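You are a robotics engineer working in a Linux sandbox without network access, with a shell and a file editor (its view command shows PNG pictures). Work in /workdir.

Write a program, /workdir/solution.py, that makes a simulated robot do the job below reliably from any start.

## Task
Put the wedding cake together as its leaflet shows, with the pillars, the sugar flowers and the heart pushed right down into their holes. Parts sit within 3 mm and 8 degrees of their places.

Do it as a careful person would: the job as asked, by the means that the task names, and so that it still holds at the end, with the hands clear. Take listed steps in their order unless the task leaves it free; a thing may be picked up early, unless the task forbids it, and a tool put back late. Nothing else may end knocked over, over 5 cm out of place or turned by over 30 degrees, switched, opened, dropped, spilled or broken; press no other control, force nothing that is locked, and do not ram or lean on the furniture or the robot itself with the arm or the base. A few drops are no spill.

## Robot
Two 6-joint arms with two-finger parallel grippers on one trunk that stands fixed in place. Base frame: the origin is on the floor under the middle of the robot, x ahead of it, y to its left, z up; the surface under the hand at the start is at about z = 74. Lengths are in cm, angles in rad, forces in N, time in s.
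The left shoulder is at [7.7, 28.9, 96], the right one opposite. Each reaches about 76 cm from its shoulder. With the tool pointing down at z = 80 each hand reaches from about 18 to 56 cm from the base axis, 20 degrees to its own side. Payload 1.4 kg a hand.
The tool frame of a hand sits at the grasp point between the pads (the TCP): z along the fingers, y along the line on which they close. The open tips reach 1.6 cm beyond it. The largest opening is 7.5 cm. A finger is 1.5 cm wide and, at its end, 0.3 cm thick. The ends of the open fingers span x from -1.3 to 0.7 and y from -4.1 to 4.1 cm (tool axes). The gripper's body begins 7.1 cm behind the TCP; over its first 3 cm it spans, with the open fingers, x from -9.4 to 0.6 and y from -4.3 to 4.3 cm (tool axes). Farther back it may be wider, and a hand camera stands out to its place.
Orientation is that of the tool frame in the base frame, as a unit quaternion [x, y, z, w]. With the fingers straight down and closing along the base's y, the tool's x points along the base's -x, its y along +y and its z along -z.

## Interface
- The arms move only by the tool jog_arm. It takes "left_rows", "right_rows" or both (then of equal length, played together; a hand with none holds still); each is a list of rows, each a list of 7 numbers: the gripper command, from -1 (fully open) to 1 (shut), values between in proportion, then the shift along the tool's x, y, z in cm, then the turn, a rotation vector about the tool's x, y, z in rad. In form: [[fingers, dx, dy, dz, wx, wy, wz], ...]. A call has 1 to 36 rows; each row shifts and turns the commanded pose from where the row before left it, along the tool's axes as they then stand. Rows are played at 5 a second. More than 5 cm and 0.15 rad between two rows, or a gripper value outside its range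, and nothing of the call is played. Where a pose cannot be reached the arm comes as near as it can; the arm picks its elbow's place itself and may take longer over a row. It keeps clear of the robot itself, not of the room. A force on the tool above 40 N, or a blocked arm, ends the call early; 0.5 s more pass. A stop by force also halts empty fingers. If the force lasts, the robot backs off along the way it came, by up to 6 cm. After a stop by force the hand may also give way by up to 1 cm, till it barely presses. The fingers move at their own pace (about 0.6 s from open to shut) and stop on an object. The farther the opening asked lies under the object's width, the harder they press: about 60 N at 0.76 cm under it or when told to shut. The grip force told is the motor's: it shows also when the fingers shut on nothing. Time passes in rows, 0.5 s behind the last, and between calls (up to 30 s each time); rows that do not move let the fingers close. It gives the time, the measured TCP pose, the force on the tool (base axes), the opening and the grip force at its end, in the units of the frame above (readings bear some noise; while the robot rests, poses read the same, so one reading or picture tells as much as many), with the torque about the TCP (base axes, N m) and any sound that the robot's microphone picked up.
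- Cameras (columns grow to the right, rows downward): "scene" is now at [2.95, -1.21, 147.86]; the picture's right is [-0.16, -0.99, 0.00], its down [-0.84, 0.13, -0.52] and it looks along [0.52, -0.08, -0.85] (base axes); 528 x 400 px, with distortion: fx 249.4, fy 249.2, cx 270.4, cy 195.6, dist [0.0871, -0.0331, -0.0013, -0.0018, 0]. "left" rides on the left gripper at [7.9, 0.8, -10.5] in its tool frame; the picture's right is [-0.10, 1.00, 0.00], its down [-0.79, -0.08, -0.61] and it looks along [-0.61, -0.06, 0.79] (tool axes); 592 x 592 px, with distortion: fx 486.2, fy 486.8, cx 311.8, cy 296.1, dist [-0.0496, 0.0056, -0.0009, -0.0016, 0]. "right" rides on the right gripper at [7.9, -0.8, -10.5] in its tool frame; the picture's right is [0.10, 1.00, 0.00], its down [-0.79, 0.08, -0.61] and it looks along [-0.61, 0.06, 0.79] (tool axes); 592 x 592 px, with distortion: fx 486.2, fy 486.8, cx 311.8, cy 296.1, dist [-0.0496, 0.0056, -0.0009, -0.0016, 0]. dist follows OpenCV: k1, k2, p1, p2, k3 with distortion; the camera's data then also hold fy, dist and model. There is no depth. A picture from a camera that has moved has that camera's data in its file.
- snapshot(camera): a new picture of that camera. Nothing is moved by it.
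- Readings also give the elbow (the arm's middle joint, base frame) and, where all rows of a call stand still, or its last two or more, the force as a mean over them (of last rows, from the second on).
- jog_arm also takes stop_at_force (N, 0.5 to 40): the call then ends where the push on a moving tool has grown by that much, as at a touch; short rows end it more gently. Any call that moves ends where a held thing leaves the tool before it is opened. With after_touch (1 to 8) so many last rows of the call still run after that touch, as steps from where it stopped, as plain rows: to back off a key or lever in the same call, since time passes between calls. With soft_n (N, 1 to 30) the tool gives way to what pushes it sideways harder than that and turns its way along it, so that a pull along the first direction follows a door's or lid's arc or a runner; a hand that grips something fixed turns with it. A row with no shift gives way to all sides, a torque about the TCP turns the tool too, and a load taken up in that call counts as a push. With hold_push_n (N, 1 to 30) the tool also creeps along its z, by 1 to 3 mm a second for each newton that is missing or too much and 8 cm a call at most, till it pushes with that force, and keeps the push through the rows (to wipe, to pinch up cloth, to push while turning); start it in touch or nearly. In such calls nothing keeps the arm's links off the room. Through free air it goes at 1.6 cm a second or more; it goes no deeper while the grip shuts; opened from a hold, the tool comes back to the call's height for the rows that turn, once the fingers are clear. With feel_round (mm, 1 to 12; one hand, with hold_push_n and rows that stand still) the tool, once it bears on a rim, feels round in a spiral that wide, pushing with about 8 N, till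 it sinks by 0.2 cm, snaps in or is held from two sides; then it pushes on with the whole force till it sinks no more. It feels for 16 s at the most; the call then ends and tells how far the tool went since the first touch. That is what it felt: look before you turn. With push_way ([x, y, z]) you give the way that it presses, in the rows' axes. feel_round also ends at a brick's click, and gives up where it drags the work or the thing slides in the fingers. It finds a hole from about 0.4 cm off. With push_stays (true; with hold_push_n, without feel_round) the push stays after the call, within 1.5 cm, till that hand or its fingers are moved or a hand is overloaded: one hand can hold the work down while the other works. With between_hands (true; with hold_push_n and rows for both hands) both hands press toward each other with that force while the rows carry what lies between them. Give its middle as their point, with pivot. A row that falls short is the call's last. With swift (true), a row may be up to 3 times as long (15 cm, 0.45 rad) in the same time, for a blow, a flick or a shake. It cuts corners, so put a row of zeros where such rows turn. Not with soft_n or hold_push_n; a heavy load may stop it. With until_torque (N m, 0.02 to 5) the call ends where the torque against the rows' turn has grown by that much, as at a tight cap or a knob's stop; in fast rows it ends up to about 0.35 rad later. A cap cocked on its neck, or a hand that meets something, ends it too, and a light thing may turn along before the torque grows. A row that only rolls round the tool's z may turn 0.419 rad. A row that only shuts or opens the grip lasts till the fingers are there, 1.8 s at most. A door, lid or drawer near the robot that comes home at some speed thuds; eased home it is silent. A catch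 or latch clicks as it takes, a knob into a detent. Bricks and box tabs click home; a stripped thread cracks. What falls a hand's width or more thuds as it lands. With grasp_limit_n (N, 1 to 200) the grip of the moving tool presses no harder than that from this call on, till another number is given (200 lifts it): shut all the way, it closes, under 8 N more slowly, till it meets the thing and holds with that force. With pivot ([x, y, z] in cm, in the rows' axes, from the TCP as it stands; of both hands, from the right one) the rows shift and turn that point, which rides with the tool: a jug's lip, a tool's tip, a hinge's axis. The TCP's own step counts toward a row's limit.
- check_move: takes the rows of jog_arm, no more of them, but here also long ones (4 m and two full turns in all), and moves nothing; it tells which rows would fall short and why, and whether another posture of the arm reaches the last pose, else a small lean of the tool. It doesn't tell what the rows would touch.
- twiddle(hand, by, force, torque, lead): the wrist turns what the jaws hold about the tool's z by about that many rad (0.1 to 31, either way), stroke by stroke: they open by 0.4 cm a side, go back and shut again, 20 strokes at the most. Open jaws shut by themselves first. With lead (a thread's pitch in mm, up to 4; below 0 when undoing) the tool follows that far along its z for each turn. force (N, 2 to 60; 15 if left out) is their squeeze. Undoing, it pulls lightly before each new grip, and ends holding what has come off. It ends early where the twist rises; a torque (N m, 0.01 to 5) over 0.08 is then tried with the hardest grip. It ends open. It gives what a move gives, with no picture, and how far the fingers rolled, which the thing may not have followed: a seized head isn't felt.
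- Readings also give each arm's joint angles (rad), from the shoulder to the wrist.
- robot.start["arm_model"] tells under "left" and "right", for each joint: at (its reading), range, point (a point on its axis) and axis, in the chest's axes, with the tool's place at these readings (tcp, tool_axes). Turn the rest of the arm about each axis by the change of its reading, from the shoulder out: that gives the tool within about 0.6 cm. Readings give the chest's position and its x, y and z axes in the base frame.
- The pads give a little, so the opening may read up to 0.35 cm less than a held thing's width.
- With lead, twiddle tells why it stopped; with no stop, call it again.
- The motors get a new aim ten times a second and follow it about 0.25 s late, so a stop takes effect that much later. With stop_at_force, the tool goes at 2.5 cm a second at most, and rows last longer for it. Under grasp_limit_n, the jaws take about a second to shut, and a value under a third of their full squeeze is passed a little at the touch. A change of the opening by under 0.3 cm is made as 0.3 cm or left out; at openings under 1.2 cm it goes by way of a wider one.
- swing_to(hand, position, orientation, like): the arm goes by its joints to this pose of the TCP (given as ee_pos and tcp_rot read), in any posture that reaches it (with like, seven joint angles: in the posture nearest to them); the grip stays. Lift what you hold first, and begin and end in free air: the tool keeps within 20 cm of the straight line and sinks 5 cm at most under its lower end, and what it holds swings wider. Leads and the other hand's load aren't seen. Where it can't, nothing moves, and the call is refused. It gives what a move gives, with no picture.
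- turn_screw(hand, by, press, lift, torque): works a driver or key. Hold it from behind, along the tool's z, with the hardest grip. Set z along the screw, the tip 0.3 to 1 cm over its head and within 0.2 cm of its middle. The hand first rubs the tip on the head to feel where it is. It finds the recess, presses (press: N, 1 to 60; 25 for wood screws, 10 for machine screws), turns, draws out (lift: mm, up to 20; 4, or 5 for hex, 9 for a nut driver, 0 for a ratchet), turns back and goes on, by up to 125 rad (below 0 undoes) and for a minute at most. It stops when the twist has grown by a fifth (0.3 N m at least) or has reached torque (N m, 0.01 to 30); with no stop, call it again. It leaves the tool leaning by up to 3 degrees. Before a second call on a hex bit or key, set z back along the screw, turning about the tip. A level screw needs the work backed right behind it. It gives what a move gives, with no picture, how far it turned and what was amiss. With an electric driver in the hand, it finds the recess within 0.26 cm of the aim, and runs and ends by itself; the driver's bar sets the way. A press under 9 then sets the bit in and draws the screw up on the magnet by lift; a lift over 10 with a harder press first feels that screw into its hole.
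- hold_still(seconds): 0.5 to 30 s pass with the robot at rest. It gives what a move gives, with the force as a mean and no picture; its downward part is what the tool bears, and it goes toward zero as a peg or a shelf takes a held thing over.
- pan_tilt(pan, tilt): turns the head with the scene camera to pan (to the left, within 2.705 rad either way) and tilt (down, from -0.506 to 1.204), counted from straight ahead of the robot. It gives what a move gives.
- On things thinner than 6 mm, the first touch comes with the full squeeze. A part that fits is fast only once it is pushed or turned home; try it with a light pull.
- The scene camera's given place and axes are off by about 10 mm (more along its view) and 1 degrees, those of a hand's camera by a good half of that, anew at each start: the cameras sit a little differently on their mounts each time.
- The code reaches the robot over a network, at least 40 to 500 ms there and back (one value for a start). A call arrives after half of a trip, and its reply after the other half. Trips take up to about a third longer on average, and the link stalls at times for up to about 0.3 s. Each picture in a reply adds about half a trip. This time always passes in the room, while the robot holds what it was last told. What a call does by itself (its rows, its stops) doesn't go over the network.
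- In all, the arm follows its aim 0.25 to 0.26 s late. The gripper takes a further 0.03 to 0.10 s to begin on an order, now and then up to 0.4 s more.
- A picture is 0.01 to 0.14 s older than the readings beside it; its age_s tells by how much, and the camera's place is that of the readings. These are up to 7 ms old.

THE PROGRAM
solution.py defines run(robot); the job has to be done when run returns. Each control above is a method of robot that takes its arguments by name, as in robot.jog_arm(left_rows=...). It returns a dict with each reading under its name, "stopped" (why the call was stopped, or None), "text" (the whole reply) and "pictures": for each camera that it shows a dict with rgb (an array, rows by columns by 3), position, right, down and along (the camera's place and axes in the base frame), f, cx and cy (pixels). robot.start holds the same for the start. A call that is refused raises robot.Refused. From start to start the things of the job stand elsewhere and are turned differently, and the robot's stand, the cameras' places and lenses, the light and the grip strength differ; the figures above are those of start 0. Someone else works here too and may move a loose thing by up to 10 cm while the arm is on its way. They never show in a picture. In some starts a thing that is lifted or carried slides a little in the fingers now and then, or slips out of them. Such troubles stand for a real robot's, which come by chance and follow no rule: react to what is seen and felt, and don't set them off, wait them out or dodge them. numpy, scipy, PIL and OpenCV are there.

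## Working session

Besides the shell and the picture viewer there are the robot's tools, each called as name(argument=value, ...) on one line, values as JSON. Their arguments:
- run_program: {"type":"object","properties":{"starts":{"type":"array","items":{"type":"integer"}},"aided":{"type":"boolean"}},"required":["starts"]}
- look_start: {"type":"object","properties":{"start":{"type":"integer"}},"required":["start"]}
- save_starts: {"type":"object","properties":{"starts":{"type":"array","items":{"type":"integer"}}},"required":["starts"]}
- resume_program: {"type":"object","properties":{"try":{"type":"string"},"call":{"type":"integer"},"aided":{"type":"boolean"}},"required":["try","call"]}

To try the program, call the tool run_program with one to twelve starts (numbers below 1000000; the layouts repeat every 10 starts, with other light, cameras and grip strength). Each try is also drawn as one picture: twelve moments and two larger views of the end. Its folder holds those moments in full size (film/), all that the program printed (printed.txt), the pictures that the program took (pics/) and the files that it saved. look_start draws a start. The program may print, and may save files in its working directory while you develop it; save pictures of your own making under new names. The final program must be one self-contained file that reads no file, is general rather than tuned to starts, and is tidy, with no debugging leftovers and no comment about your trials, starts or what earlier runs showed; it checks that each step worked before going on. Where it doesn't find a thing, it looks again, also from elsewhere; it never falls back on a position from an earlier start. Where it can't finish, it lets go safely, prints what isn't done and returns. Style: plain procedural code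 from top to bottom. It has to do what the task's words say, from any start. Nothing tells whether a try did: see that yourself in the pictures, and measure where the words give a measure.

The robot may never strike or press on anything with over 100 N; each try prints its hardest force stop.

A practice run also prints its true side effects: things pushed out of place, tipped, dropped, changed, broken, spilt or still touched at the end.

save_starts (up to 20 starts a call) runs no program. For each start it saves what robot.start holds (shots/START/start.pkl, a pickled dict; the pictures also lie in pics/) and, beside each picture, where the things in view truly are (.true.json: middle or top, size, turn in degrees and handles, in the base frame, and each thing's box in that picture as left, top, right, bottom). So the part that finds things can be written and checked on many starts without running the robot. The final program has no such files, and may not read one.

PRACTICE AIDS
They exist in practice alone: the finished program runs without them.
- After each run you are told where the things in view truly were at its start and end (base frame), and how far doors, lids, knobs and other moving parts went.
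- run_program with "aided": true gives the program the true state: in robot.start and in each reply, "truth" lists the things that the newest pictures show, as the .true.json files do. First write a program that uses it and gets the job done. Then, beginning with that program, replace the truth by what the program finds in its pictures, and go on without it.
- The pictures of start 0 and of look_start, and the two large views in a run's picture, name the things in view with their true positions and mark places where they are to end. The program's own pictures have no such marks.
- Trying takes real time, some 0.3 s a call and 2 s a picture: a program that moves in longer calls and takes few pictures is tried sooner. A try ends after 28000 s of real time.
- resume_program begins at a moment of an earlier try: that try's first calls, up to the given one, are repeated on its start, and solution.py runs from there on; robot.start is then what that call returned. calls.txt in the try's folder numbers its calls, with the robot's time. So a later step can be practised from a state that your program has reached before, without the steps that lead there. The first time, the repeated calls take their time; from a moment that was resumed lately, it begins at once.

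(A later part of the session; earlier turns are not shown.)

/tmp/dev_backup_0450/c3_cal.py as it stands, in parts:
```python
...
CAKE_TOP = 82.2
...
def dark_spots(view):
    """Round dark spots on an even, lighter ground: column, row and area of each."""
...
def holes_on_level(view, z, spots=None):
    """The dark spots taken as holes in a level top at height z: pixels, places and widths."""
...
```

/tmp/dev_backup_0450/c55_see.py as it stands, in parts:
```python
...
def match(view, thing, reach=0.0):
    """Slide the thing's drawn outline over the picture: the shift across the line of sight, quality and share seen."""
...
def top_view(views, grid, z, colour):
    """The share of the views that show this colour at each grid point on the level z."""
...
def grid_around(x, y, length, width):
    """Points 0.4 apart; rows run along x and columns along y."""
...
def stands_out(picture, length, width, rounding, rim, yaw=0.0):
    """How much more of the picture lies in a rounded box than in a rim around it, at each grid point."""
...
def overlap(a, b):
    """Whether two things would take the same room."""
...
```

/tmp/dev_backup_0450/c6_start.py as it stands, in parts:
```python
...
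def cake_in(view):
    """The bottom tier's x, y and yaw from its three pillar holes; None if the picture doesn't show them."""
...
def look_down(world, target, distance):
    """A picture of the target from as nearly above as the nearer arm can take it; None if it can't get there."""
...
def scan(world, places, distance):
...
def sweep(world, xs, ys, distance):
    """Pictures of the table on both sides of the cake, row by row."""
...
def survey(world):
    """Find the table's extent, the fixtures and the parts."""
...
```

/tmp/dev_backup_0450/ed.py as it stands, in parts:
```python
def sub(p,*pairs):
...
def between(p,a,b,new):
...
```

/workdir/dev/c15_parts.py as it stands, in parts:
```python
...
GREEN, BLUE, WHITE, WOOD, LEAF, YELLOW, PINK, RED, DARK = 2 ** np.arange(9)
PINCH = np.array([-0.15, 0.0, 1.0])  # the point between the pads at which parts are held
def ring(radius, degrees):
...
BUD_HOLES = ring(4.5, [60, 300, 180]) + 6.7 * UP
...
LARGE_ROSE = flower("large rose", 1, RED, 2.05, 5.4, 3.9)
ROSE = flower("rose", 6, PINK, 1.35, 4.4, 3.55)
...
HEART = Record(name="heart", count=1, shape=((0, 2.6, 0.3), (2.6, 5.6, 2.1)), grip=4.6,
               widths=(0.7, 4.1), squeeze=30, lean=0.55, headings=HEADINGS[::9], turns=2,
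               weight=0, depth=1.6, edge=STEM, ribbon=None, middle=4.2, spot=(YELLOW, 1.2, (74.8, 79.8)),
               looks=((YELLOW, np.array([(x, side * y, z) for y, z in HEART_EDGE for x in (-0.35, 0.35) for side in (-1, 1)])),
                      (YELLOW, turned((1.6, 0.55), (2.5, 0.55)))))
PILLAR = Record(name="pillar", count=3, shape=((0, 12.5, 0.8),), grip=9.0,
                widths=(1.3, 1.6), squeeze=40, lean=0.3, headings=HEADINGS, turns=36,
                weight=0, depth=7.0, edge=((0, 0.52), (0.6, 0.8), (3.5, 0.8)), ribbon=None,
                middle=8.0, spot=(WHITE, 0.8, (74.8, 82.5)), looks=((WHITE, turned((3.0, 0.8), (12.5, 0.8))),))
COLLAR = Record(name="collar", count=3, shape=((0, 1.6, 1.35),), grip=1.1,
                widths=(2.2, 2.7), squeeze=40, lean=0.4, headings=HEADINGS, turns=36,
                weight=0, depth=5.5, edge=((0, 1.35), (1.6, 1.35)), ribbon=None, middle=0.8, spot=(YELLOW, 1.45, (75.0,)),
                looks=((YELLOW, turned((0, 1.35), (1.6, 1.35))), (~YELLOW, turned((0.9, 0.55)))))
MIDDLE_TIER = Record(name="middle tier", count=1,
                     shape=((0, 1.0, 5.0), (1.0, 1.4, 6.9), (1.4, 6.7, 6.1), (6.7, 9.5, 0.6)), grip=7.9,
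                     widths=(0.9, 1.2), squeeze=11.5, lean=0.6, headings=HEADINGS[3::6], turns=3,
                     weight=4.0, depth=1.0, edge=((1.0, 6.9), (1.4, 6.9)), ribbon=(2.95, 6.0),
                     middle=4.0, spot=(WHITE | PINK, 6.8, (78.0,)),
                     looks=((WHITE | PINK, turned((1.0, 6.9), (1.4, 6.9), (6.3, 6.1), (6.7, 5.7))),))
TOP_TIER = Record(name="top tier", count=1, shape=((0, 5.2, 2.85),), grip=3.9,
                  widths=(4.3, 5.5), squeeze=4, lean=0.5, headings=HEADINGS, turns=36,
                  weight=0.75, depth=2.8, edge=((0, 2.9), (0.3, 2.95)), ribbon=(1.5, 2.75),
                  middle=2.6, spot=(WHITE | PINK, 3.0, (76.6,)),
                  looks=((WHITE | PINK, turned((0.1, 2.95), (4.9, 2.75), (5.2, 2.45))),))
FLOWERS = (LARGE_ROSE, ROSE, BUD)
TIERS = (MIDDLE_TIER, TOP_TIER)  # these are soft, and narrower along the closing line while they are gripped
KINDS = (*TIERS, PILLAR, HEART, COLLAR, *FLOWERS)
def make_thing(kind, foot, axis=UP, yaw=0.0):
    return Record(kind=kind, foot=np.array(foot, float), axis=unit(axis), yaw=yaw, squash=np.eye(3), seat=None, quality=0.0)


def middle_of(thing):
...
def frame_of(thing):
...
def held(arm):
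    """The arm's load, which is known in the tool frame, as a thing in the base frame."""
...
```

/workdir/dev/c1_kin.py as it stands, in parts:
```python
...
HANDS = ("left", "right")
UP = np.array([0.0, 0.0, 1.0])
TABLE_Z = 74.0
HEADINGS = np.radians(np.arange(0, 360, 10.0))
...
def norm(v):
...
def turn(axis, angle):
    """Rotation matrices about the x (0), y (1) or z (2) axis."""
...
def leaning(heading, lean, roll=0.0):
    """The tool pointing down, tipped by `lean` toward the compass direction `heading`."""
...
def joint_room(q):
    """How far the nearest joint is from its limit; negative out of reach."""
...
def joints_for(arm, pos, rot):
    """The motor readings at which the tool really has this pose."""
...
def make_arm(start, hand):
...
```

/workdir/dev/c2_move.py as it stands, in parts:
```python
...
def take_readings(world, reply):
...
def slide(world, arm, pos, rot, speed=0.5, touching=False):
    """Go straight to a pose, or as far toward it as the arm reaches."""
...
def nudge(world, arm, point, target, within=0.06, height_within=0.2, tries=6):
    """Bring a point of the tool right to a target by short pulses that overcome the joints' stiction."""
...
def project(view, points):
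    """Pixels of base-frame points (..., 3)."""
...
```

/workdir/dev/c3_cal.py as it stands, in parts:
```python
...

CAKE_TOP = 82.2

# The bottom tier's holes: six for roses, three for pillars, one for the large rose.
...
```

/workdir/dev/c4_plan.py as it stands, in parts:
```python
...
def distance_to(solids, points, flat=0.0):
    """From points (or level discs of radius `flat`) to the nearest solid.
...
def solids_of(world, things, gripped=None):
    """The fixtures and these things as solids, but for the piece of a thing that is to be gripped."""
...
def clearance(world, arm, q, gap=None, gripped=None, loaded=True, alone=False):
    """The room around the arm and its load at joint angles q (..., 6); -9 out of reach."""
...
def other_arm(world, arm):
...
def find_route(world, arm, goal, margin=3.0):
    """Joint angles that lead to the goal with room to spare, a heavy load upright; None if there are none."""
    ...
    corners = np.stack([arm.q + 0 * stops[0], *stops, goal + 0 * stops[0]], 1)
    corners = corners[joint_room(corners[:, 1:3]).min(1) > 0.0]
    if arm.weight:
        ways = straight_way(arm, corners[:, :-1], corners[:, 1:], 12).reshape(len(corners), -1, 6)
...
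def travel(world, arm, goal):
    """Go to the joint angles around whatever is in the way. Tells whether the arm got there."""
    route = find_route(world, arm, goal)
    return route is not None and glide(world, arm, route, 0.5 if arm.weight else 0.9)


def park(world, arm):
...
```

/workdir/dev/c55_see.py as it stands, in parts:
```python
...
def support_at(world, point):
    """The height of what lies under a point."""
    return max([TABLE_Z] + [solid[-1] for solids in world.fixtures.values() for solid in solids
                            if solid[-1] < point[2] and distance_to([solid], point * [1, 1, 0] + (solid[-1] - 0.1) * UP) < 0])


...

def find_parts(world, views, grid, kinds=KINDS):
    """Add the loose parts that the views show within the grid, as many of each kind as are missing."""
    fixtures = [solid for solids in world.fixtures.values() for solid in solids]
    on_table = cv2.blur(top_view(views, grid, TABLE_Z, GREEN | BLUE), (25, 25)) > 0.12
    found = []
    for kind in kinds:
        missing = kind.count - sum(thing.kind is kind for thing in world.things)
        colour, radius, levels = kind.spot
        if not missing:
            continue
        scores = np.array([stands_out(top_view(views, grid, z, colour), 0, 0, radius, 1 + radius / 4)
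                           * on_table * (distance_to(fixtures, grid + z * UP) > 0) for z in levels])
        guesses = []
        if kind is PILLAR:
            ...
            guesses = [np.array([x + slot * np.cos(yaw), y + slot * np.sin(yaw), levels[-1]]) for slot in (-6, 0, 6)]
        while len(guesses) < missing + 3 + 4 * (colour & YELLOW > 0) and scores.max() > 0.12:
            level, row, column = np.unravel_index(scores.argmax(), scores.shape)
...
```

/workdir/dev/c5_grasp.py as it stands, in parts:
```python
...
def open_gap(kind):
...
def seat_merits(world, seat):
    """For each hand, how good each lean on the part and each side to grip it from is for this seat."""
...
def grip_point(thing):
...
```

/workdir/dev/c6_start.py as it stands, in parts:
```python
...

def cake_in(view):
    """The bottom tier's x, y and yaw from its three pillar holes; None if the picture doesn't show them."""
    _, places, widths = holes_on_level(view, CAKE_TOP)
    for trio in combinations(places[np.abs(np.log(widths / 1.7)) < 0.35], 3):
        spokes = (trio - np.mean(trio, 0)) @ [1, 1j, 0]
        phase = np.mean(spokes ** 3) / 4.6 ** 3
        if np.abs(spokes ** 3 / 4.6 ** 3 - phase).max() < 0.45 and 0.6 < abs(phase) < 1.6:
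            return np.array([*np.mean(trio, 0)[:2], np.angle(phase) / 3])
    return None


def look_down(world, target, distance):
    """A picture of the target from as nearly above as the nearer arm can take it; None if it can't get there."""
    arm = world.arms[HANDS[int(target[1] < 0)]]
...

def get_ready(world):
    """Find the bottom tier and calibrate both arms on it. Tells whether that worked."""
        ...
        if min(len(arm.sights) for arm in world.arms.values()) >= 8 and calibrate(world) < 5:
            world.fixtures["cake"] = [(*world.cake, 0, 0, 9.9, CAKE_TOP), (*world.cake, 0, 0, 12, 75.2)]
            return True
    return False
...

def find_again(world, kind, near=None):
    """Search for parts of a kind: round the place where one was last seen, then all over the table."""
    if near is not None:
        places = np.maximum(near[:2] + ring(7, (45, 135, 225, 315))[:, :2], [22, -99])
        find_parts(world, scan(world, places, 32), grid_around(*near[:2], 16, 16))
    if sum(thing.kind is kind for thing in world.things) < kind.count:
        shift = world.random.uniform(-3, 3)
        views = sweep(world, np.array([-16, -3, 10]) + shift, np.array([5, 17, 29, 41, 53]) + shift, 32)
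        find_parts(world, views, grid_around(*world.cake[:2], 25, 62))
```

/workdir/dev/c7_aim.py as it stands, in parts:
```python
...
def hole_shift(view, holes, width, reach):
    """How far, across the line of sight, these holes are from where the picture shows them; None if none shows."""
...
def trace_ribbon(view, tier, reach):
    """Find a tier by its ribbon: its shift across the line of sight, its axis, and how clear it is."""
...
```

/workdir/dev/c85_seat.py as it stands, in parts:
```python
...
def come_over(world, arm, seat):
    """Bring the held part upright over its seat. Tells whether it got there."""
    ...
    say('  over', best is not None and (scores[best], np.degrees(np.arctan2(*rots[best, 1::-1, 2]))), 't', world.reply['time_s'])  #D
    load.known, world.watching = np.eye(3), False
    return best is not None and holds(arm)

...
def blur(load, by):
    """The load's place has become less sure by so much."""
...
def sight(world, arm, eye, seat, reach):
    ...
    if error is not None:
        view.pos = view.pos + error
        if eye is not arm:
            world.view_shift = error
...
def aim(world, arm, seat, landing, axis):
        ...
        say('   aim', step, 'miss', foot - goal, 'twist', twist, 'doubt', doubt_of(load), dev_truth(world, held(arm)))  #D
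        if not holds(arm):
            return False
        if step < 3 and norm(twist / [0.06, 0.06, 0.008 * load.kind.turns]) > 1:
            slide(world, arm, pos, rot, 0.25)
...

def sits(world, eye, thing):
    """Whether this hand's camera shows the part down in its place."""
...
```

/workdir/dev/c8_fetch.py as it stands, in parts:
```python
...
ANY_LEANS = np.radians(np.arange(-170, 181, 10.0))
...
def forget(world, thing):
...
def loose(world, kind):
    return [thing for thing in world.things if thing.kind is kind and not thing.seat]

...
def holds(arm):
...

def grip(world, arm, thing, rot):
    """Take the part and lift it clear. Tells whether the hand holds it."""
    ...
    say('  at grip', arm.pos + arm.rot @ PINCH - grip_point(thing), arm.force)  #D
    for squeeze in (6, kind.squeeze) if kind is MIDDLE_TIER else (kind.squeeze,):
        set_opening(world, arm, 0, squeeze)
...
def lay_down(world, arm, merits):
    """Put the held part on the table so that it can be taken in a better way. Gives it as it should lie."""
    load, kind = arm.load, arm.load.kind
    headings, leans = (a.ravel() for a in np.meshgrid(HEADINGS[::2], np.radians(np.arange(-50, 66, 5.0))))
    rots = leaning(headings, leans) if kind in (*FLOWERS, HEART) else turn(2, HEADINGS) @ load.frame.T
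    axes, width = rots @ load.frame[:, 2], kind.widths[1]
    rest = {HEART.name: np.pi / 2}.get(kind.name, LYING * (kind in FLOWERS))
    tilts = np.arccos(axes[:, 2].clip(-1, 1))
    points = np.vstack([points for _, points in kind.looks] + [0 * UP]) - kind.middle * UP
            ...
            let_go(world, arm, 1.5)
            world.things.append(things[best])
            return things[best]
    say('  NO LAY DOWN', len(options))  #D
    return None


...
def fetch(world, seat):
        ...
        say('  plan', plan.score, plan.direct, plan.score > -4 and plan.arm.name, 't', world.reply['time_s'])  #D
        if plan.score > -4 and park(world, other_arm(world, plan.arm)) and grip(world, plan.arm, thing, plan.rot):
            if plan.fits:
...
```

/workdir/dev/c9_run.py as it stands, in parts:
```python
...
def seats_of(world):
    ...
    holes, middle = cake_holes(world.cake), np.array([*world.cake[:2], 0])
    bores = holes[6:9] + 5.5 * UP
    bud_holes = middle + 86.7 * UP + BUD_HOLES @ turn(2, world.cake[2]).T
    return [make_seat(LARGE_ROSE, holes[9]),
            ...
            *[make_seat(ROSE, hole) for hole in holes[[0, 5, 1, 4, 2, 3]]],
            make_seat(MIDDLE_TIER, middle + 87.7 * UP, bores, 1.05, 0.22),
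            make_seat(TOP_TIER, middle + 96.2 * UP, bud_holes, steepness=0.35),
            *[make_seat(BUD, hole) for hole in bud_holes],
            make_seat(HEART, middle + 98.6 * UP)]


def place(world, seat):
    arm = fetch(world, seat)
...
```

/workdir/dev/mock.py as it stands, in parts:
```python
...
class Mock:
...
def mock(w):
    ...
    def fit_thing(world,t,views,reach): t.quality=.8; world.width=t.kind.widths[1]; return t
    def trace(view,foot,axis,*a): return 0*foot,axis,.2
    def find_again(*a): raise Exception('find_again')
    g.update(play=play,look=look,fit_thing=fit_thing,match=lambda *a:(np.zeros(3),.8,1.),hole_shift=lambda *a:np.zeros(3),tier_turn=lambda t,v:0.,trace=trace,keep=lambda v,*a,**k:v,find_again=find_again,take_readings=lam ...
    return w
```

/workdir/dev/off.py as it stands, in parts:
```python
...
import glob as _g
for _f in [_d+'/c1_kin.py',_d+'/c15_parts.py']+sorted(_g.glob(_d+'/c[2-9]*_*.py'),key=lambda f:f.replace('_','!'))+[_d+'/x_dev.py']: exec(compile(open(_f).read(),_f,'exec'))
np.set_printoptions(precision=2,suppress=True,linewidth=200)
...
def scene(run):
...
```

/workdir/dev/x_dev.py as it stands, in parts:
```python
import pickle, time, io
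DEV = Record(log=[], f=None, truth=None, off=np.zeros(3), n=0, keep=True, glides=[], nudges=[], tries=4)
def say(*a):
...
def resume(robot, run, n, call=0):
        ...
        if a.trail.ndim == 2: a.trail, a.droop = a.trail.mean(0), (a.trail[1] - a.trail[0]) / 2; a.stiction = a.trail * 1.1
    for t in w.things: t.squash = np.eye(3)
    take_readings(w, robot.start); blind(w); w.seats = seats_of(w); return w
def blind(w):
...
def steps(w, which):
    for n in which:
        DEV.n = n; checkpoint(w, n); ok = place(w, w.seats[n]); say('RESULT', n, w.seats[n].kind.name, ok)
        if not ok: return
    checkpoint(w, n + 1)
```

```bash
cd /workdir && python3 - <<'E'
exec(open('/workdir/dev/ed.py').read())
sub('c15_parts.py', "squash=np.eye(3), seat=None, quality=0.0)", "squash=np.eye(3), seated=False, quality=0.0)")
sub('c4_plan.py', "    route = find_route(world, arm, goal)\n", "    route = find_route(world, arm, goal) if joint_room(goal) > 0 else None\n",
"    corners = corners[joint_room(corners[:, 1:3]).min(1) > 0.0]\n", "    corners[0, 1:3] = ends\n    corners = corners[(joint_room(corners[:, 1:3]).min(1) > 0) | (np.arange(400) == 0)]\n")
sub('c55_see.py', '''    return max([TABLE_Z] + [solid[-1] for solids in world.fixtures.values() for solid in solids
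                            if solid[-1] < point[2] and distance_to([solid], point * [1, 1, 0] + (solid[-1] - 0.1) * UP) < 0])
''', '''    solids = solids_of(world, [thing for thing in world.things if thing.seated and thing.kind in TIERS])
    return max([TABLE_Z] + [solid[-1] for solid in solids if solid[-1] < point[2]
                            and distance_to([solid], point * [1, 1, 0] + (solid[-1] - 0.1) * UP) < 0])
''', '''def find_parts(world, views, grid, kinds=KINDS):
    """Add the loose parts that the views show within the grid, as many of each kind as are missing."""
    fixtures = [solid for solids in world.fixtures.values() for solid in solids]
    on_table = cv2.blur(top_view(views, grid, TABLE_Z, GREEN | BLUE), (25, 25)) > 0.12
    found = []
    for kind in kinds:
        missing = kind.count - sum(thing.kind is kind for thing in world.things)
        colour, radius, levels = kind.spot
        if not missing:
            continue
        scores = np.array([stands_out(top_view(views, grid, z, colour), 0, 0, radius, 1 + radius / 4)
                           * on_table * (distance_to(fixtures, grid + z * UP) > 0) for z in levels])
''', '''def missing(world, kind):
    return kind.count - sum(thing.kind is kind for thing in world.things)


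def find_parts(world, views, grid, on_cake=()):
    """Add the missing parts that the views show within the grid, on the table and at these levels on the cake."""
    fixtures = solids_of(world, [thing for thing in world.things if thing.seated])
    on_table = cv2.blur(top_view(views, grid, TABLE_Z, GREEN | BLUE), (25, 25)) > 0.12
    found = []
    for kind in KINDS:
        if not missing(world, kind):
            continue
        colour, radius, levels = kind.spot
        levels += () if colour & WHITE else on_cake
        scores = np.array([stands_out(top_view(views, grid, z, colour), 0, 0, radius, 1 + radius / 4)
                           * (norm(grid[..., :2] - world.cake[:2]) < 10 if z in on_cake else on_table)
                           * (distance_to(fixtures, grid + z * UP) > 0) for z in levels])
''', "len(guesses) < missing + 3 +", "len(guesses) < missing(world, kind) + 3 +",
'''        if thing.quality > 0.3 and not any(overlap(thing, other) for other in world.things) \\
                and sum(other.kind is thing.kind for other in world.things) < thing.kind.count:
            world.things.append(thing)
    return found
''', '''        if thing.quality > 0.3 and missing(world, thing.kind) and not any(overlap(thing, other) for other in world.things):
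            world.things.append(thing)
    say('  candidates', [(t.kind.name, middle_of(t), float(t.quality)) for t in found if t.quality > .2 and not any(t is o for o in world.things)])  #D
''')
between('c6_start.py', 'def cake_in(view):', 'def look_down', '''def cake_in(view):
    """The cake's x, y and yaw from three holes: for the pillars, in them or for the buds; None if it doesn't show."""
    spots = dark_spots(view)
    for z, width, radius in ((CAKE_TOP, 1.7, 4.6), (PILLAR_TOP, 1.05, 4.6), (MIDDLE_TOP, 0.6, -4.5)):
        _, places, widths = holes_on_level(view, z, spots)
        for trio in combinations(places[np.abs(np.log(widths / width)) < 0.3], 3):
            cubes = ((trio - np.mean(trio, 0)) @ [1, 1j, 0] / radius) ** 3
            if np.abs(cubes - cubes.mean()).max() < 0.45 and 0.6 < abs(cubes.mean()) < 1.6:
                return np.array([*np.mean(trio, 0)[:2], np.angle(cubes.mean()) / 3])
    return None


''')
sub('c3_cal.py', "CAKE_TOP = 82.2\n", "CAKE_TOP, PILLAR_TOP, MIDDLE_TOP, DOWEL_TOP, SUMMIT = 82.2, 87.7, 93.4, 96.2, 98.6\n")
sub('c6_start.py', "            world.fixtures[\"cake\"] = [(*world.cake, 0, 0, 9.9, CAKE_TOP), (*world.cake, 0, 0, 12, 75.2)]\n", "            set_cake(world, world.cake)\n",
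"def get_ready(world):", '''def set_cake(world, cake):
    """Note where the cake stands, with all that sits on it."""
    for thing in world.things:
        if thing.seated:
            thing.foot = turn(2, cake[2] - world.cake[2]) @ (thing.foot - world.cake * [1, 1, 0]) + cake * [1, 1, 0]
    world.cake, world.fixtures["cake"] = cake, [(*cake, 0, 0, 9.9, CAKE_TOP), (*cake, 0, 0, 12, 75.2)]


def follow_cake(world):
    """Look whether the cake has been moved."""
    for x, y in world.cake[:2] + [(0, 0), (-7, 0), (0, 8), (0, -8)]:
        view = look_down(world, (x, y, CAKE_TOP + 4), 36)
        cake = view and cake_in(view)
        say('  follow cake', cake, world.cake)  #D
        if cake is not None:
            if norm((cake - world.cake) * [1, 1, 8]) > 0.8:
                set_cake(world, cake)
            return


def get_ready(world):''')
between('c6_start.py', 'def find_again(', None, '''def find_again(world, kind, near=None):
    """Search for missing parts of a kind: round the place where one was last seen, then all over the table."""
    on_cake = (CAKE_TOP + 1.2, MIDDLE_TOP + 1.2)
    say('  FIND AGAIN', kind.name, near, missing(world, kind))  #D
    if near is not None and missing(world, kind):
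        places = np.maximum(near[:2] + ring(7, (45, 135, 225, 315))[:, :2], [22, -99])
        find_parts(world, scan(world, places, 32), grid_around(*near[:2], 16, 16), on_cake)
    if missing(world, kind):
        shift = world.random.uniform(-3, 3)
        views = sweep(world, np.array([-16, -3, 10]) + shift, np.array([5, 17, 29, 41, 53]) + shift, 32)
        find_parts(world, views, grid_around(*world.cake[:2], 25, 62), on_cake)
''')
sub('c8_fetch.py', "thing.kind is kind and not thing.seat]", "thing.kind is kind and not thing.seated]")
between('c8_fetch.py', 'def grip(world', '    for squeeze in (6', '''def grip(world, arm, thing, rot, in_sight=True):
    """Take the part and lift it clear. Tells whether the hand holds it."""
    kind = thing.kind
    arm.grip = 1 - open_gap(kind) / 3.75
    if not park(world, other_arm(world, arm)) \\
            or not travel(world, arm, joints_for(arm, grip_point(thing) - rot @ PINCH - 4.5 * rot[:, 2], rot)):
        say('  no route')  #D
        return False
    for back in (2.0, 0.0):
        if in_sight:
            view = look(world, arm)
            shift, quality, _ = match(view, thing, 1.0)
            keep(view, 'last', thing=dev_thing(thing)); say('  last look', shift, quality, _)  #D
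            if quality < 0.25 and back:
                return False
            thing.foot = thing.foot + shift * (quality > 0.25)
        slide(world, arm, grip_point(thing) - rot @ PINCH - back * rot[:, 2], rot, 0.25)
    miss = nudge(world, arm, PINCH, grip_point(thing), 0.12, 0.15, 4)
    say('  at grip', -miss, arm.force)  #D
    if norm(miss) > 0.6:
        let_go(world, arm, 0)
        return False
''')
sub('c8_fetch.py', "plan.score > -4 and park(world, other_arm(world, plan.arm)) and grip(", "plan.score > -4 and grip(",
"    rest = {HEART.name: np.pi / 2}.get(kind.name, LYING * (kind in FLOWERS))\n", "",
"    rots = leaning(headings, leans) if kind in (*FLOWERS, HEART) else", "    rest = np.pi / 2 if kind in (HEART, PILLAR) else LYING * (kind in FLOWERS)\n    rots = leaning(headings, leans) if rest else",
'''Put the held part on the table so that it can be taken in a better way. Gives it as it should lie."""''', '''Put the held part on the table so that it can be taken anew, in a better way."""''',
'''            world.things.append(things[best])
            return things[best]
    say('  NO LAY DOWN', len(options))  #D
    return None
''', '''            world.things.append(things[best])
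            return
    say('  NO LAY DOWN', len(options))  #D
    let_go(world, arm)
''')
sub('c85_seat.py', "    load.known, world.watching = np.eye(3), False\n", "    load.known, load.anchored, world.watching = np.eye(3), False, False\n",
"        view.pos = view.pos + error\n", "        view.pos, load.anchored = view.pos + error, True\n",
"        if not holds(arm):\n            return False\n        if step < 3", "        if not holds(arm) or step and not load.anchored:\n            return False\n        if step < 3")
between('c85_seat.py', 'def sits(', None, '''def shows_in_place(view, thing, slack):
    """Whether the picture shows the part upright in its place, at most so much too high."""
    if thing.kind is PILLAR:
        shift = hole_shift(view, [thing.foot + 12.5 * UP], 1.05, 1.2)
    elif thing.kind in TIERS:
        shift, axis, clarity = trace_ribbon(view, thing, 1.2)
        say('  axis', axis, float(clarity))  #D
        shift = shift if clarity > 0.08 and norm(axis[:2]) < 0.07 else None
    else:
        shift, quality, _ = match(view, thing, 1.2)
        say('  quality', quality, _)  #D
        shift = shift if quality > 0.25 else None
    keep(view, 'sits', thing=dev_thing(thing)); say('  SITS', shift, dev_truth(DEV, thing))  #D
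    return shift is not None and shift[2] < slack and norm(shift) < 0.9


def sits(world, arm, thing):
    """Whether the part is seen to be down in its place: by the other hand's camera, or else from further sides."""
    watcher = other_arm(world, arm)
    if world.watching and world.view_shift is not None:
        view = look(world, watcher)
        view.pos = view.pos + world.view_shift
        if shows_in_place(view, thing, 0.3):
            return True
    arm.grip = -1.0
    return any(shows_in_place(view, thing, 0.4) for eye in (watcher, arm, watcher)
               for view in look_round(world, eye, grip_point(thing), 20 + thing.kind.spot[1], 2, thing, 0.4))


def put(world, arm, seat):
    """Put the held part in its seat, trying a little to the side if it won't go. Tells whether it sits there."""
    kind = seat.kind
    fit = {COLLAR.name: fit_collar, MIDDLE_TIER.name: fit_middle_tier, TOP_TIER.name: fit_top_tier}.get(kind.name, fit_stem)
    if not come_over(world, arm, seat):
        return False
    for attempt in range(7):
        entered = fit(world, arm, seat, seat.point + ring(0.1 * attempt ** 0.5 * (attempt > 1), [137.5 * attempt])[0])
        say('  TRY', attempt, held(arm).foot - seat.point, 'IN' if entered else 'out', arm.gap, 't', world.reply['time_s'])  #D
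        if entered:
            left, rot = held(arm), arm.rot
            let_go(world, arm, 2.5 if kind is MIDDLE_TIER else 1.0)
            thing = make_thing(kind, seat.point - kind.depth * UP, UP, world.cake[2])
            world.things.append(thing)
            thing.seated = sits(world, arm, thing)
            if thing.seated:
                return True
            forget(world, thing)
            say('  TAKE BACK')  #D
            if not (grip(world, arm, left, rot, in_sight=False) and come_over(world, arm, seat)):
                return False
        elif not (holds(arm) and arm.load.anchored):
            return False
        elif attempt % 2:
            world.watching = False
        blur(arm.load, 0.25)
    return False
''')
sub('c9_run.py', "holes[6:9] + 5.5 * UP", "holes[6:9] + (PILLAR_TOP - CAKE_TOP) * UP", "middle + 86.7 * UP + BUD_HOLES @", "middle + MIDDLE_TOP * UP + BUD_HOLES * [1, 1, 0] @", "87.7 * UP", "PILLAR_TOP * UP", "96.2 * UP", "DOWEL_TOP * UP", "98.6 * UP", "SUMMIT * UP")
between('c9_run.py', 'def place(', None, '''def place(world, number):
    """Fill a seat, starting over where something goes wrong. Tells whether its part is seen to sit in it."""
    for _ in range(4):
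        seat = seats_of(world)[number]
        arm = fetch(world, seat)
        if arm is None:
            break
        if put(world, arm, seat):
            return True
        last_place = arm.pos
        say('  PUT FAILED', bool(arm.load), arm.gap)  #D
        if arm.load and holds(arm):
            slide(world, arm, arm.pos + 2.5 * UP, arm.rot, 0.25)
            lay_down(world, arm, seat_merits(world, seat))
        arm.load, arm.weight, arm.grip = None, 0.0, -1.0
        follow_cake(world)
        find_again(world, seat.kind, last_place)
    return False


def run(robot):
    world = Record(robot=robot, arms={hand: make_arm(robot.start, hand) for hand in HANDS}, things=[], fixtures={},
                   random=np.random.default_rng(0))
    take_readings(world, robot.start)
    if not get_ready(world):
        print("Nothing is done: the bottom tier was not found.")
        return
    survey(world)
    names = [seat.kind.name for seat in seats_of(world)]
    done = 0
    while done < len(names) and place(world, done):
        done += 1
    for arm in world.arms.values():
        arm.grip = -1.0
        park(world, arm)
    print("Not put in place: " + ", ".join(names[done:]) + "." if done < len(names) else "The cake is put together.")
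''')
sub('x_dev.py', "    for t in w.things: t.squash = np.eye(3)\n", "    for t in w.things: t.squash = np.eye(3); t.seated = getattr(t, 'seated', None) or bool(getattr(t, 'seat', None))\n", "ok = place(w, w.seats[n])", "ok = place(w, n)", ", tries=4", "",
"    checkpoint(w, n + 1)\n", "    checkpoint(w, n + 1)\n    for a in w.arms.values(): a.grip = -1.; park(w, a)\n")
sub('mock.py', "    def trace(view,foot,axis,*a): return 0*foot,axis,.2\n", "    def trace(view,t,*a): return 0*t.foot,t.axis,.2\n", "trace=trace,", "trace=trace,trace_ribbon=trace,")
E
cat > dev/mk10.py <<'E'
import sys,subprocess
from concurrent.futures import ThreadPoolExecutor
code='''
exec(open('dev/mock.py').read())
import io,time
w=mock(layout(%d)); DEV.f=io.StringIO(); r=[]
for n in range(19):
    DEV.n=n; k=len(DEV.f.getvalue())
    try: ok=place(w,n)
    except Exception as e:
        import traceback; ok=False; print(traceback.format_exc()[-400:],file=DEV.f)
    L=DEV.f.getvalue()[k:]; P=[l.split() for l in L.split('\\n') if l.startswith('  plan')]
    r.append('%%d%%s%%s'%%(n,''.join(p[3][0] for p in P),'' if ok else '!FAIL')+'('+','.join(p[1][:3] for p in P)+')')
    if not ok: break
open('v/mock%d.log','w').write(DEV.f.getvalue())
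print(%d,' '.join(r),'t',int(w.reply['time_s']),'cpu',int(time.process_time()))
'''
def go(i): 
    p=subprocess.run(['dev/o'],input=code%(i,i,i),text=True,capture_output=True,cwd='/workdir',env=dict(__import__('os').environ,OMP_NUM_THREADS='1',OPENBLAS_NUM_THREADS='1')); return p.stdout+p.stderr[-300:]
for o in ThreadPoolExecutor(5).map(go,map(int,sys.argv[1:]) if sys.argv[1:] else range(10)): print(o.strip())
E
nproc; time python3 dev/mk10.py
```

```text
2
0 0rr(3.9,4.1) 1l(3.4) 2l(4.2) 3l(4.0) 4r(3.4) 5l(3.6) 6r(3.6) 7r(3.2) 8r(3.6) 9rl(5.1,3.7) 10rr(4.5,3.3) 11rl(3.5,3.5) 12ll(3.3,3.8) 13l(3.8) 14l(4.0) 15l(2.8) 16r(2.8) 17r(3.5) 18r(4.0) t 1411 cpu 86
1 0rl(2.9,4.1) 1l(4.2) 2l(4.3) 3l(4.3) 4l(3.8) 5l(3.7) 6r(3.7) 7l(3.9) 8r(3.8) 9l(2.5) 10rl(3.6,3.5) 11FFFFFFFFF!FAIL(-7.,-7.,-7.,-7.,-7.,-7.,-7.,-7.,-7.) t 926 cpu 57
2 0r(4.3) 1l(4.0) 2l(4.3) 3l(4.1) 4r(3.8) 5l(3.8) 6r(3.7) 7l(3.9) 8r(3.9) 9r(3.9) 10r(3.7) 11rl(5.1,3.7) 12rl(4.3,3.7) 13l(3.9) 14l(4.2) 15l(3.3) 16r(3.1) 17r(3.6) 18r(4.2) t 1284 cpu 70
3 0r(2.4) 1l(3.9) 2l(4.3) 3l(4.1) 4r(3.7) 5l(3.7) 6l(3.5) 7l(3.9) 8r(3.9) 9r(3.9) 10r(3.5) 11r(3.4) 12rl(3.9,3.5) 13l(3.9) 14r(4.2) 15l(3.2) 16r(3.3) 17r(3.0) 18r(4.2) t 1214 cpu 63
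4 0r(3.0) 1l(3.3) 2l(4.2) 3l(4.0) 4l(3.1) 5l(3.6) 6l(3.3) 7l(3.5) 8r(3.5) 9r(3.2) 10rr(4.2,3.5) 11rr(4.1,3.7) 12rr(3.1,3.5) 13l(3.7) 14r(4.0) 15rl(5.1,2.6) 16r(2.3) 17rl(4.0,3.4) 18rr(5.1,2.3) t 1443 cpu 74
5 0rl(5.0,3.7) 1r(4.1) 2l(4.3) 3l(4.2) 4l(3.6) 5r(3.3) 6lr(3.8,3.8) 7r(3.9) 8r(3.6) 9r(3.0) 10rl(5.1,3.5) 11rr(5.1,3.5) 12rl(4.2,3.5) 13l(3.9) 14r(4.3) 15r(3.0) 16r(3.5) 17r(3.6) 18l(3.9) t 1420 cpu 114
6 0r(3.4) 1l(4.2) 2l(4.3) 3l(4.3) 4l(3.6) 5l(3.8) 6l(3.6) 7l(3.9) 8r(3.6) 9l(3.7) 10r(3.4) 11r(3.1) 12r(1.7) 13l(3.9) 14l(4.3) 15l(3.1) 16r(3.1) 17r(3.6) 18r(3.8) t 1163 cpu 57
7 0r(4.3) 1l(3.4) 2l(4.1) 3l(3.8) 4r(3.6) 5r(3.7) 6l(3.2) 7r(3.8) 8r(3.9) 9r(3.9) 10r(3.9) 11r(3.9) 12rr(3.5,3.8) 13l(3.7) 14r(4.3) 15l(2.8) 16r(3.1) 17r(3.7) 18r(4.1) t 1215 cpu 56
8 0l(1.6) 1l(4.1) 2l(4.3) 3l(4.2) 4r(3.6) 5l(3.7) 6l(3.5) 7r(3.7) 8r(3.9) 9r(3.9) 10r(3.8) 11r(3.6) 12r(3.3) 13l(3.9) 14l(4.3) 15l(3.3) 16r(3.3) 17r(3.7) 18r(4.1) t 1174 cpu 61
9 0r(4.3) 1l(4.1) 2l(4.3) 3l(4.1) 4r(3.6) 5l(3.7) 6l(3.6) 7l(3.9) 8r(3.9) 9r(3.9) 10r(3.8) 11r(3.8) 12rl(3.6,3.8) 13l(3.9) 14l(4.2) 15l(3.2) 16r(3.2) 17rr(4.4,3.6) 18r(4.1) t 1253 cpu 70
real	6m19.295s
user	11m17.644s
sys	0m36.642s
```

```bash
cd /workdir; tail -8 v/mock1.log | cut -c1-200; grep -E "inspect|lay down" v/mock1.log | tail -14 | cut -c1-150; dev/o <<'E'
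w=layout(1); print(w.cake, w.fixtures['leaflet'][0], w.fixtures['block'])
for t in w.things:
    if t.kind in FLOWERS: print(dev_thing(t))
show([plan_picture(w,8)],1)
E
```

```text
  inspect right (rose [50.87 -27.11 77.97] [-.26 .46 -.85] 0.00 0.80) was [49.98 -25.57 75.13] 
  plan -7.24 False False t 881.50
  inspect right (rose [50.87 -27.11 77.97] [-.26 .46 -.85] 0.00 0.80) was [49.98 -25.57 75.13] 
  plan -7.24 False False t 895.20
  inspect right (rose [50.87 -27.11 77.97] [-.26 .46 -.85] 0.00 0.80) was [49.98 -25.57 75.13] 
  plan -7.24 False False t 910.70
  inspect right (rose [50.87 -27.11 77.97] [-.26 .46 -.85] 0.00 0.80) was [49.98 -25.57 75.13] 
  plan -7.24 False False t 926.80
  inspect right (rose [31.64 -42.38 74.00] [.00 .00 1.00] 0.00 0.80) was [31.64 -42.38 77.35] 
  inspect left (rose [32.97 -8.12 74.21] [-.07 -.89 .45] 0.00 0.80) was [32.72 -11.10 75.71] 
  inspect right (rose [35.13 -38.12 78.37] [.00 .00 -1.00] 0.00 0.80) was [35.13 -38.12 75.02] 
  lay down (rose [30.34 22.42 74.23] [.47 .81 .36] 1.05 0.00) score 2.81 tilt 90.00 n 29 [.00 -.01 .00]
  inspect left (rose [30.34 22.42 74.23] [.47 .81 .36] 1.05 0.80) was [31.90 25.13 75.45] 
  inspect right (rose [50.87 -27.11 77.97] [-.26 .46 -.85] 0.00 0.80) was [49.98 -25.57 75.13] 
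  inspect right (rose [50.87 -27.11 77.97] [-.26 .46 -.85] 0.00 0.80) was [49.98 -25.57 75.13] 
  inspect right (rose [50.87 -27.11 77.97] [-.26 .46 -.85] 0.00 0.80) was [49.98 -25.57 75.13] 
  inspect right (rose [50.87 -27.11 77.97] [-.26 .46 -.85] 0.00 0.80) was [49.98 -25.57 75.13] 
  inspect right (rose [50.87 -27.11 77.97] [-.26 .46 -.85] 0.00 0.80) was [49.98 -25.57 75.13] 
  inspect right (rose [50.87 -27.11 77.97] [-.26 .46 -.85] 0.00 0.80) was [49.98 -25.57 75.13] 
  inspect right (rose [50.87 -27.11 77.97] [-.26 .46 -.85] 0.00 0.80) was [49.98 -25.57 75.13] 
  inspect right (rose [50.87 -27.11 77.97] [-.26 .46 -.85] 0.00 0.80) was [49.98 -25.57 75.13] 
  inspect right (rose [50.87 -27.11 77.97] [-.26 .46 -.85] 0.00 0.80) was [49.98 -25.57 75.13] 
[46.3   4.53 -0.01] (np.float64(64.30411209486752), np.float64(-30.67115600981535), np.float64(-1.6653345369377348e-16), 10, 22.3, 0, 77) [(np.float64(39.70411209486758), np.float64(-23.071156009815375), np.float64(1.3322676295501878e-15), 8.5, 10.5, 0, 77.2)]
('rosebud', array([ 25.86, -29.6 ,  73.99]), array([0., 0., 1.]), 0.0, 0.0)
('rose', array([32.97, -8.12, 74.21]), array([-0.07, -0.89,  0.45]), 0.0, 0.0)
('rosebud', array([28.53, -4.98, 74.  ]), array([0., 0., 1.]), 0.0, 0.0)
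('rose', array([ 31.64, -42.38,  74.  ]), array([0., 0., 1.]), 0.0, 0.0)
('rosebud', array([ 28.43, -15.37,  74.01]), array([0., 0., 1.]), 0.0, 0.0)
('rose', array([29.24,  6.38, 73.99]), array([0., 0., 1.]), 0.0, 0.0)
('rose', array([ 50.87, -27.11,  77.97]), array([-0.26,  0.46, -0.85]), 0.0, 0.0)
('rose', array([ 35.13, -38.12,  78.37]), array([ 0.,  0., -1.]), 0.0, 0.0)
('rose', array([ 50.79, -28.4 ,  77.09]), array([ 0.8 , -0.27, -0.54]), 0.0, 0.0)
('large rose', array([ 49.85, -35.33,  78.67]), array([ 0.52, -0.33, -0.79]), 0.0, 0.0)
```

View /workdir/v/a.png

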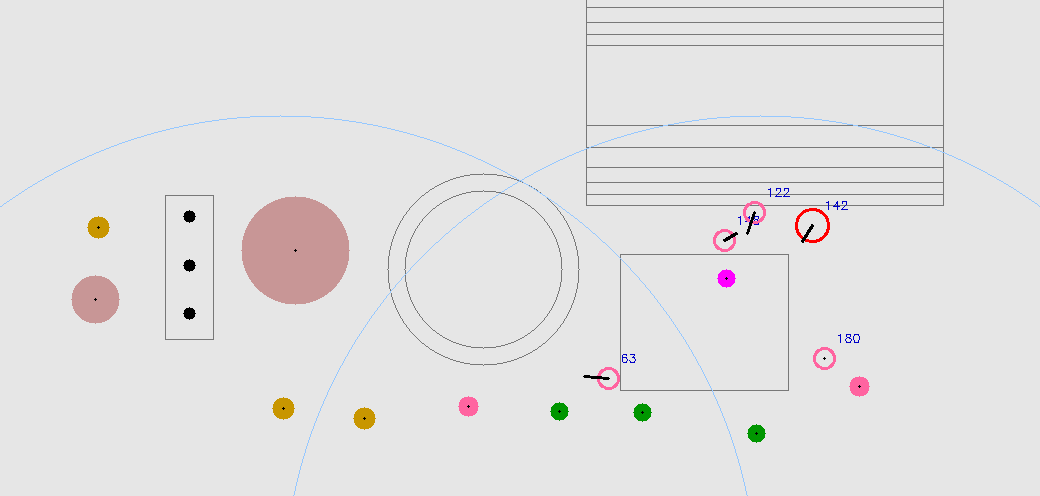

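```bash
cd /workdir && dev/o <<'E'
w=layout(1); w.things=[t for t in w.things if t.kind is not LARGE_ROSE]; arm=w.arms['right']
R=[t for t in w.things if t.kind is ROSE and t.foot[0]>50]
def room(t,rots,gap,things=None,fix=None):
    keep_=w.things,dict(w.fixtures)
    if things is not None: w.things=things
    if fix: del w.fixtures[fix]
    r=np.full(len(rots),9.)
    for back in (0,2,4.5): r=np.minimum(r,clearance(w,arm,joints_for(arm,grip_point(t)-rots@PINCH-back*rots[:,:,2],rots),gap,t,False,True))
    w.things,w.fixtures=keep_; return r
H,L,Ro=[a.ravel() for a in np.meshgrid(HEADINGS,np.radians(np.arange(0,61,10.)),np.radians(np.arange(0,360,15.)))]
G=leaning(H,L,Ro); G=G[np.abs(G[:,2,1])<.4]
for t in R:
    print(middle_of(t),t.axis)
    P=(frame_of(t)@leaning(HEADINGS,ANY_LEANS[:,None])).reshape(-1,3,3)
    for name,rots in (('perp',P),('any',G)):
        o=[]
        for gap,th_,fx in ((4.1,None,None),(3.4,None,None),(4.1,[x for x in w.things if x.kind is not HEART],None),(4.1,[x for x in w.things if x is t or x.kind is not ROSE],None),(4.1,None,'block'),(4.1,None,'leaflet')):
            r=room(t,rots,gap,th_,fx); o.append(r.max().round(2))
        r=room(t,rots,4.1); b=rots[r.argmax()]; print(name,'base,narrow,noheart,norose,noblock,noleaf',np.array(o),'z',b[:,2],'y',b[:,1],'y.axis',(b[:,1]@t.axis).round(2))
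V,cake,T,Hd=scene('032_start21'); p=middle_of(R[0])
W=sorted([v for v in V if np.abs(project(v,p)-[296,150]).max()<220],key=lambda v:norm(v.pos-p))[:3]
show([crop(v,p,9,400)[0] for v in W],3)
E
```

```text
[ 49.98 -25.57  75.13] [-0.26  0.46 -0.85]
perp base,narrow,noheart,norose,noblock,noleaf [-0.62 -0.47 -0.62 -0.62 -0.12 -0.28] z [ 0.24  0.35 -0.9 ] y [0.23 0.88 0.41] y.axis -0.0
any base,narrow,noheart,norose,noblock,noleaf [-0.   -0.08 -0.    0.22  0.11  0.01] z [ 0.17 -0.03 -0.98] y [-0.08  1.   -0.04] y.axis 0.52
[ 53.46 -29.31  75.28] [ 0.8  -0.27 -0.54]
perp base,narrow,noheart,norose,noblock,noleaf [-0.44 -0.4  -0.44 -0.44 -0.44  0.49] z [ 0.55 -0.32 -0.78] y [ 0.12  0.95 -0.3 ] y.axis -0.0
any base,narrow,noheart,norose,noblock,noleaf [-0.18 -0.18 -0.18 -0.18 -0.18  0.58] z [ 0.5   0.   -0.87] y [0. 1. 0.] y.axis -0.27
```

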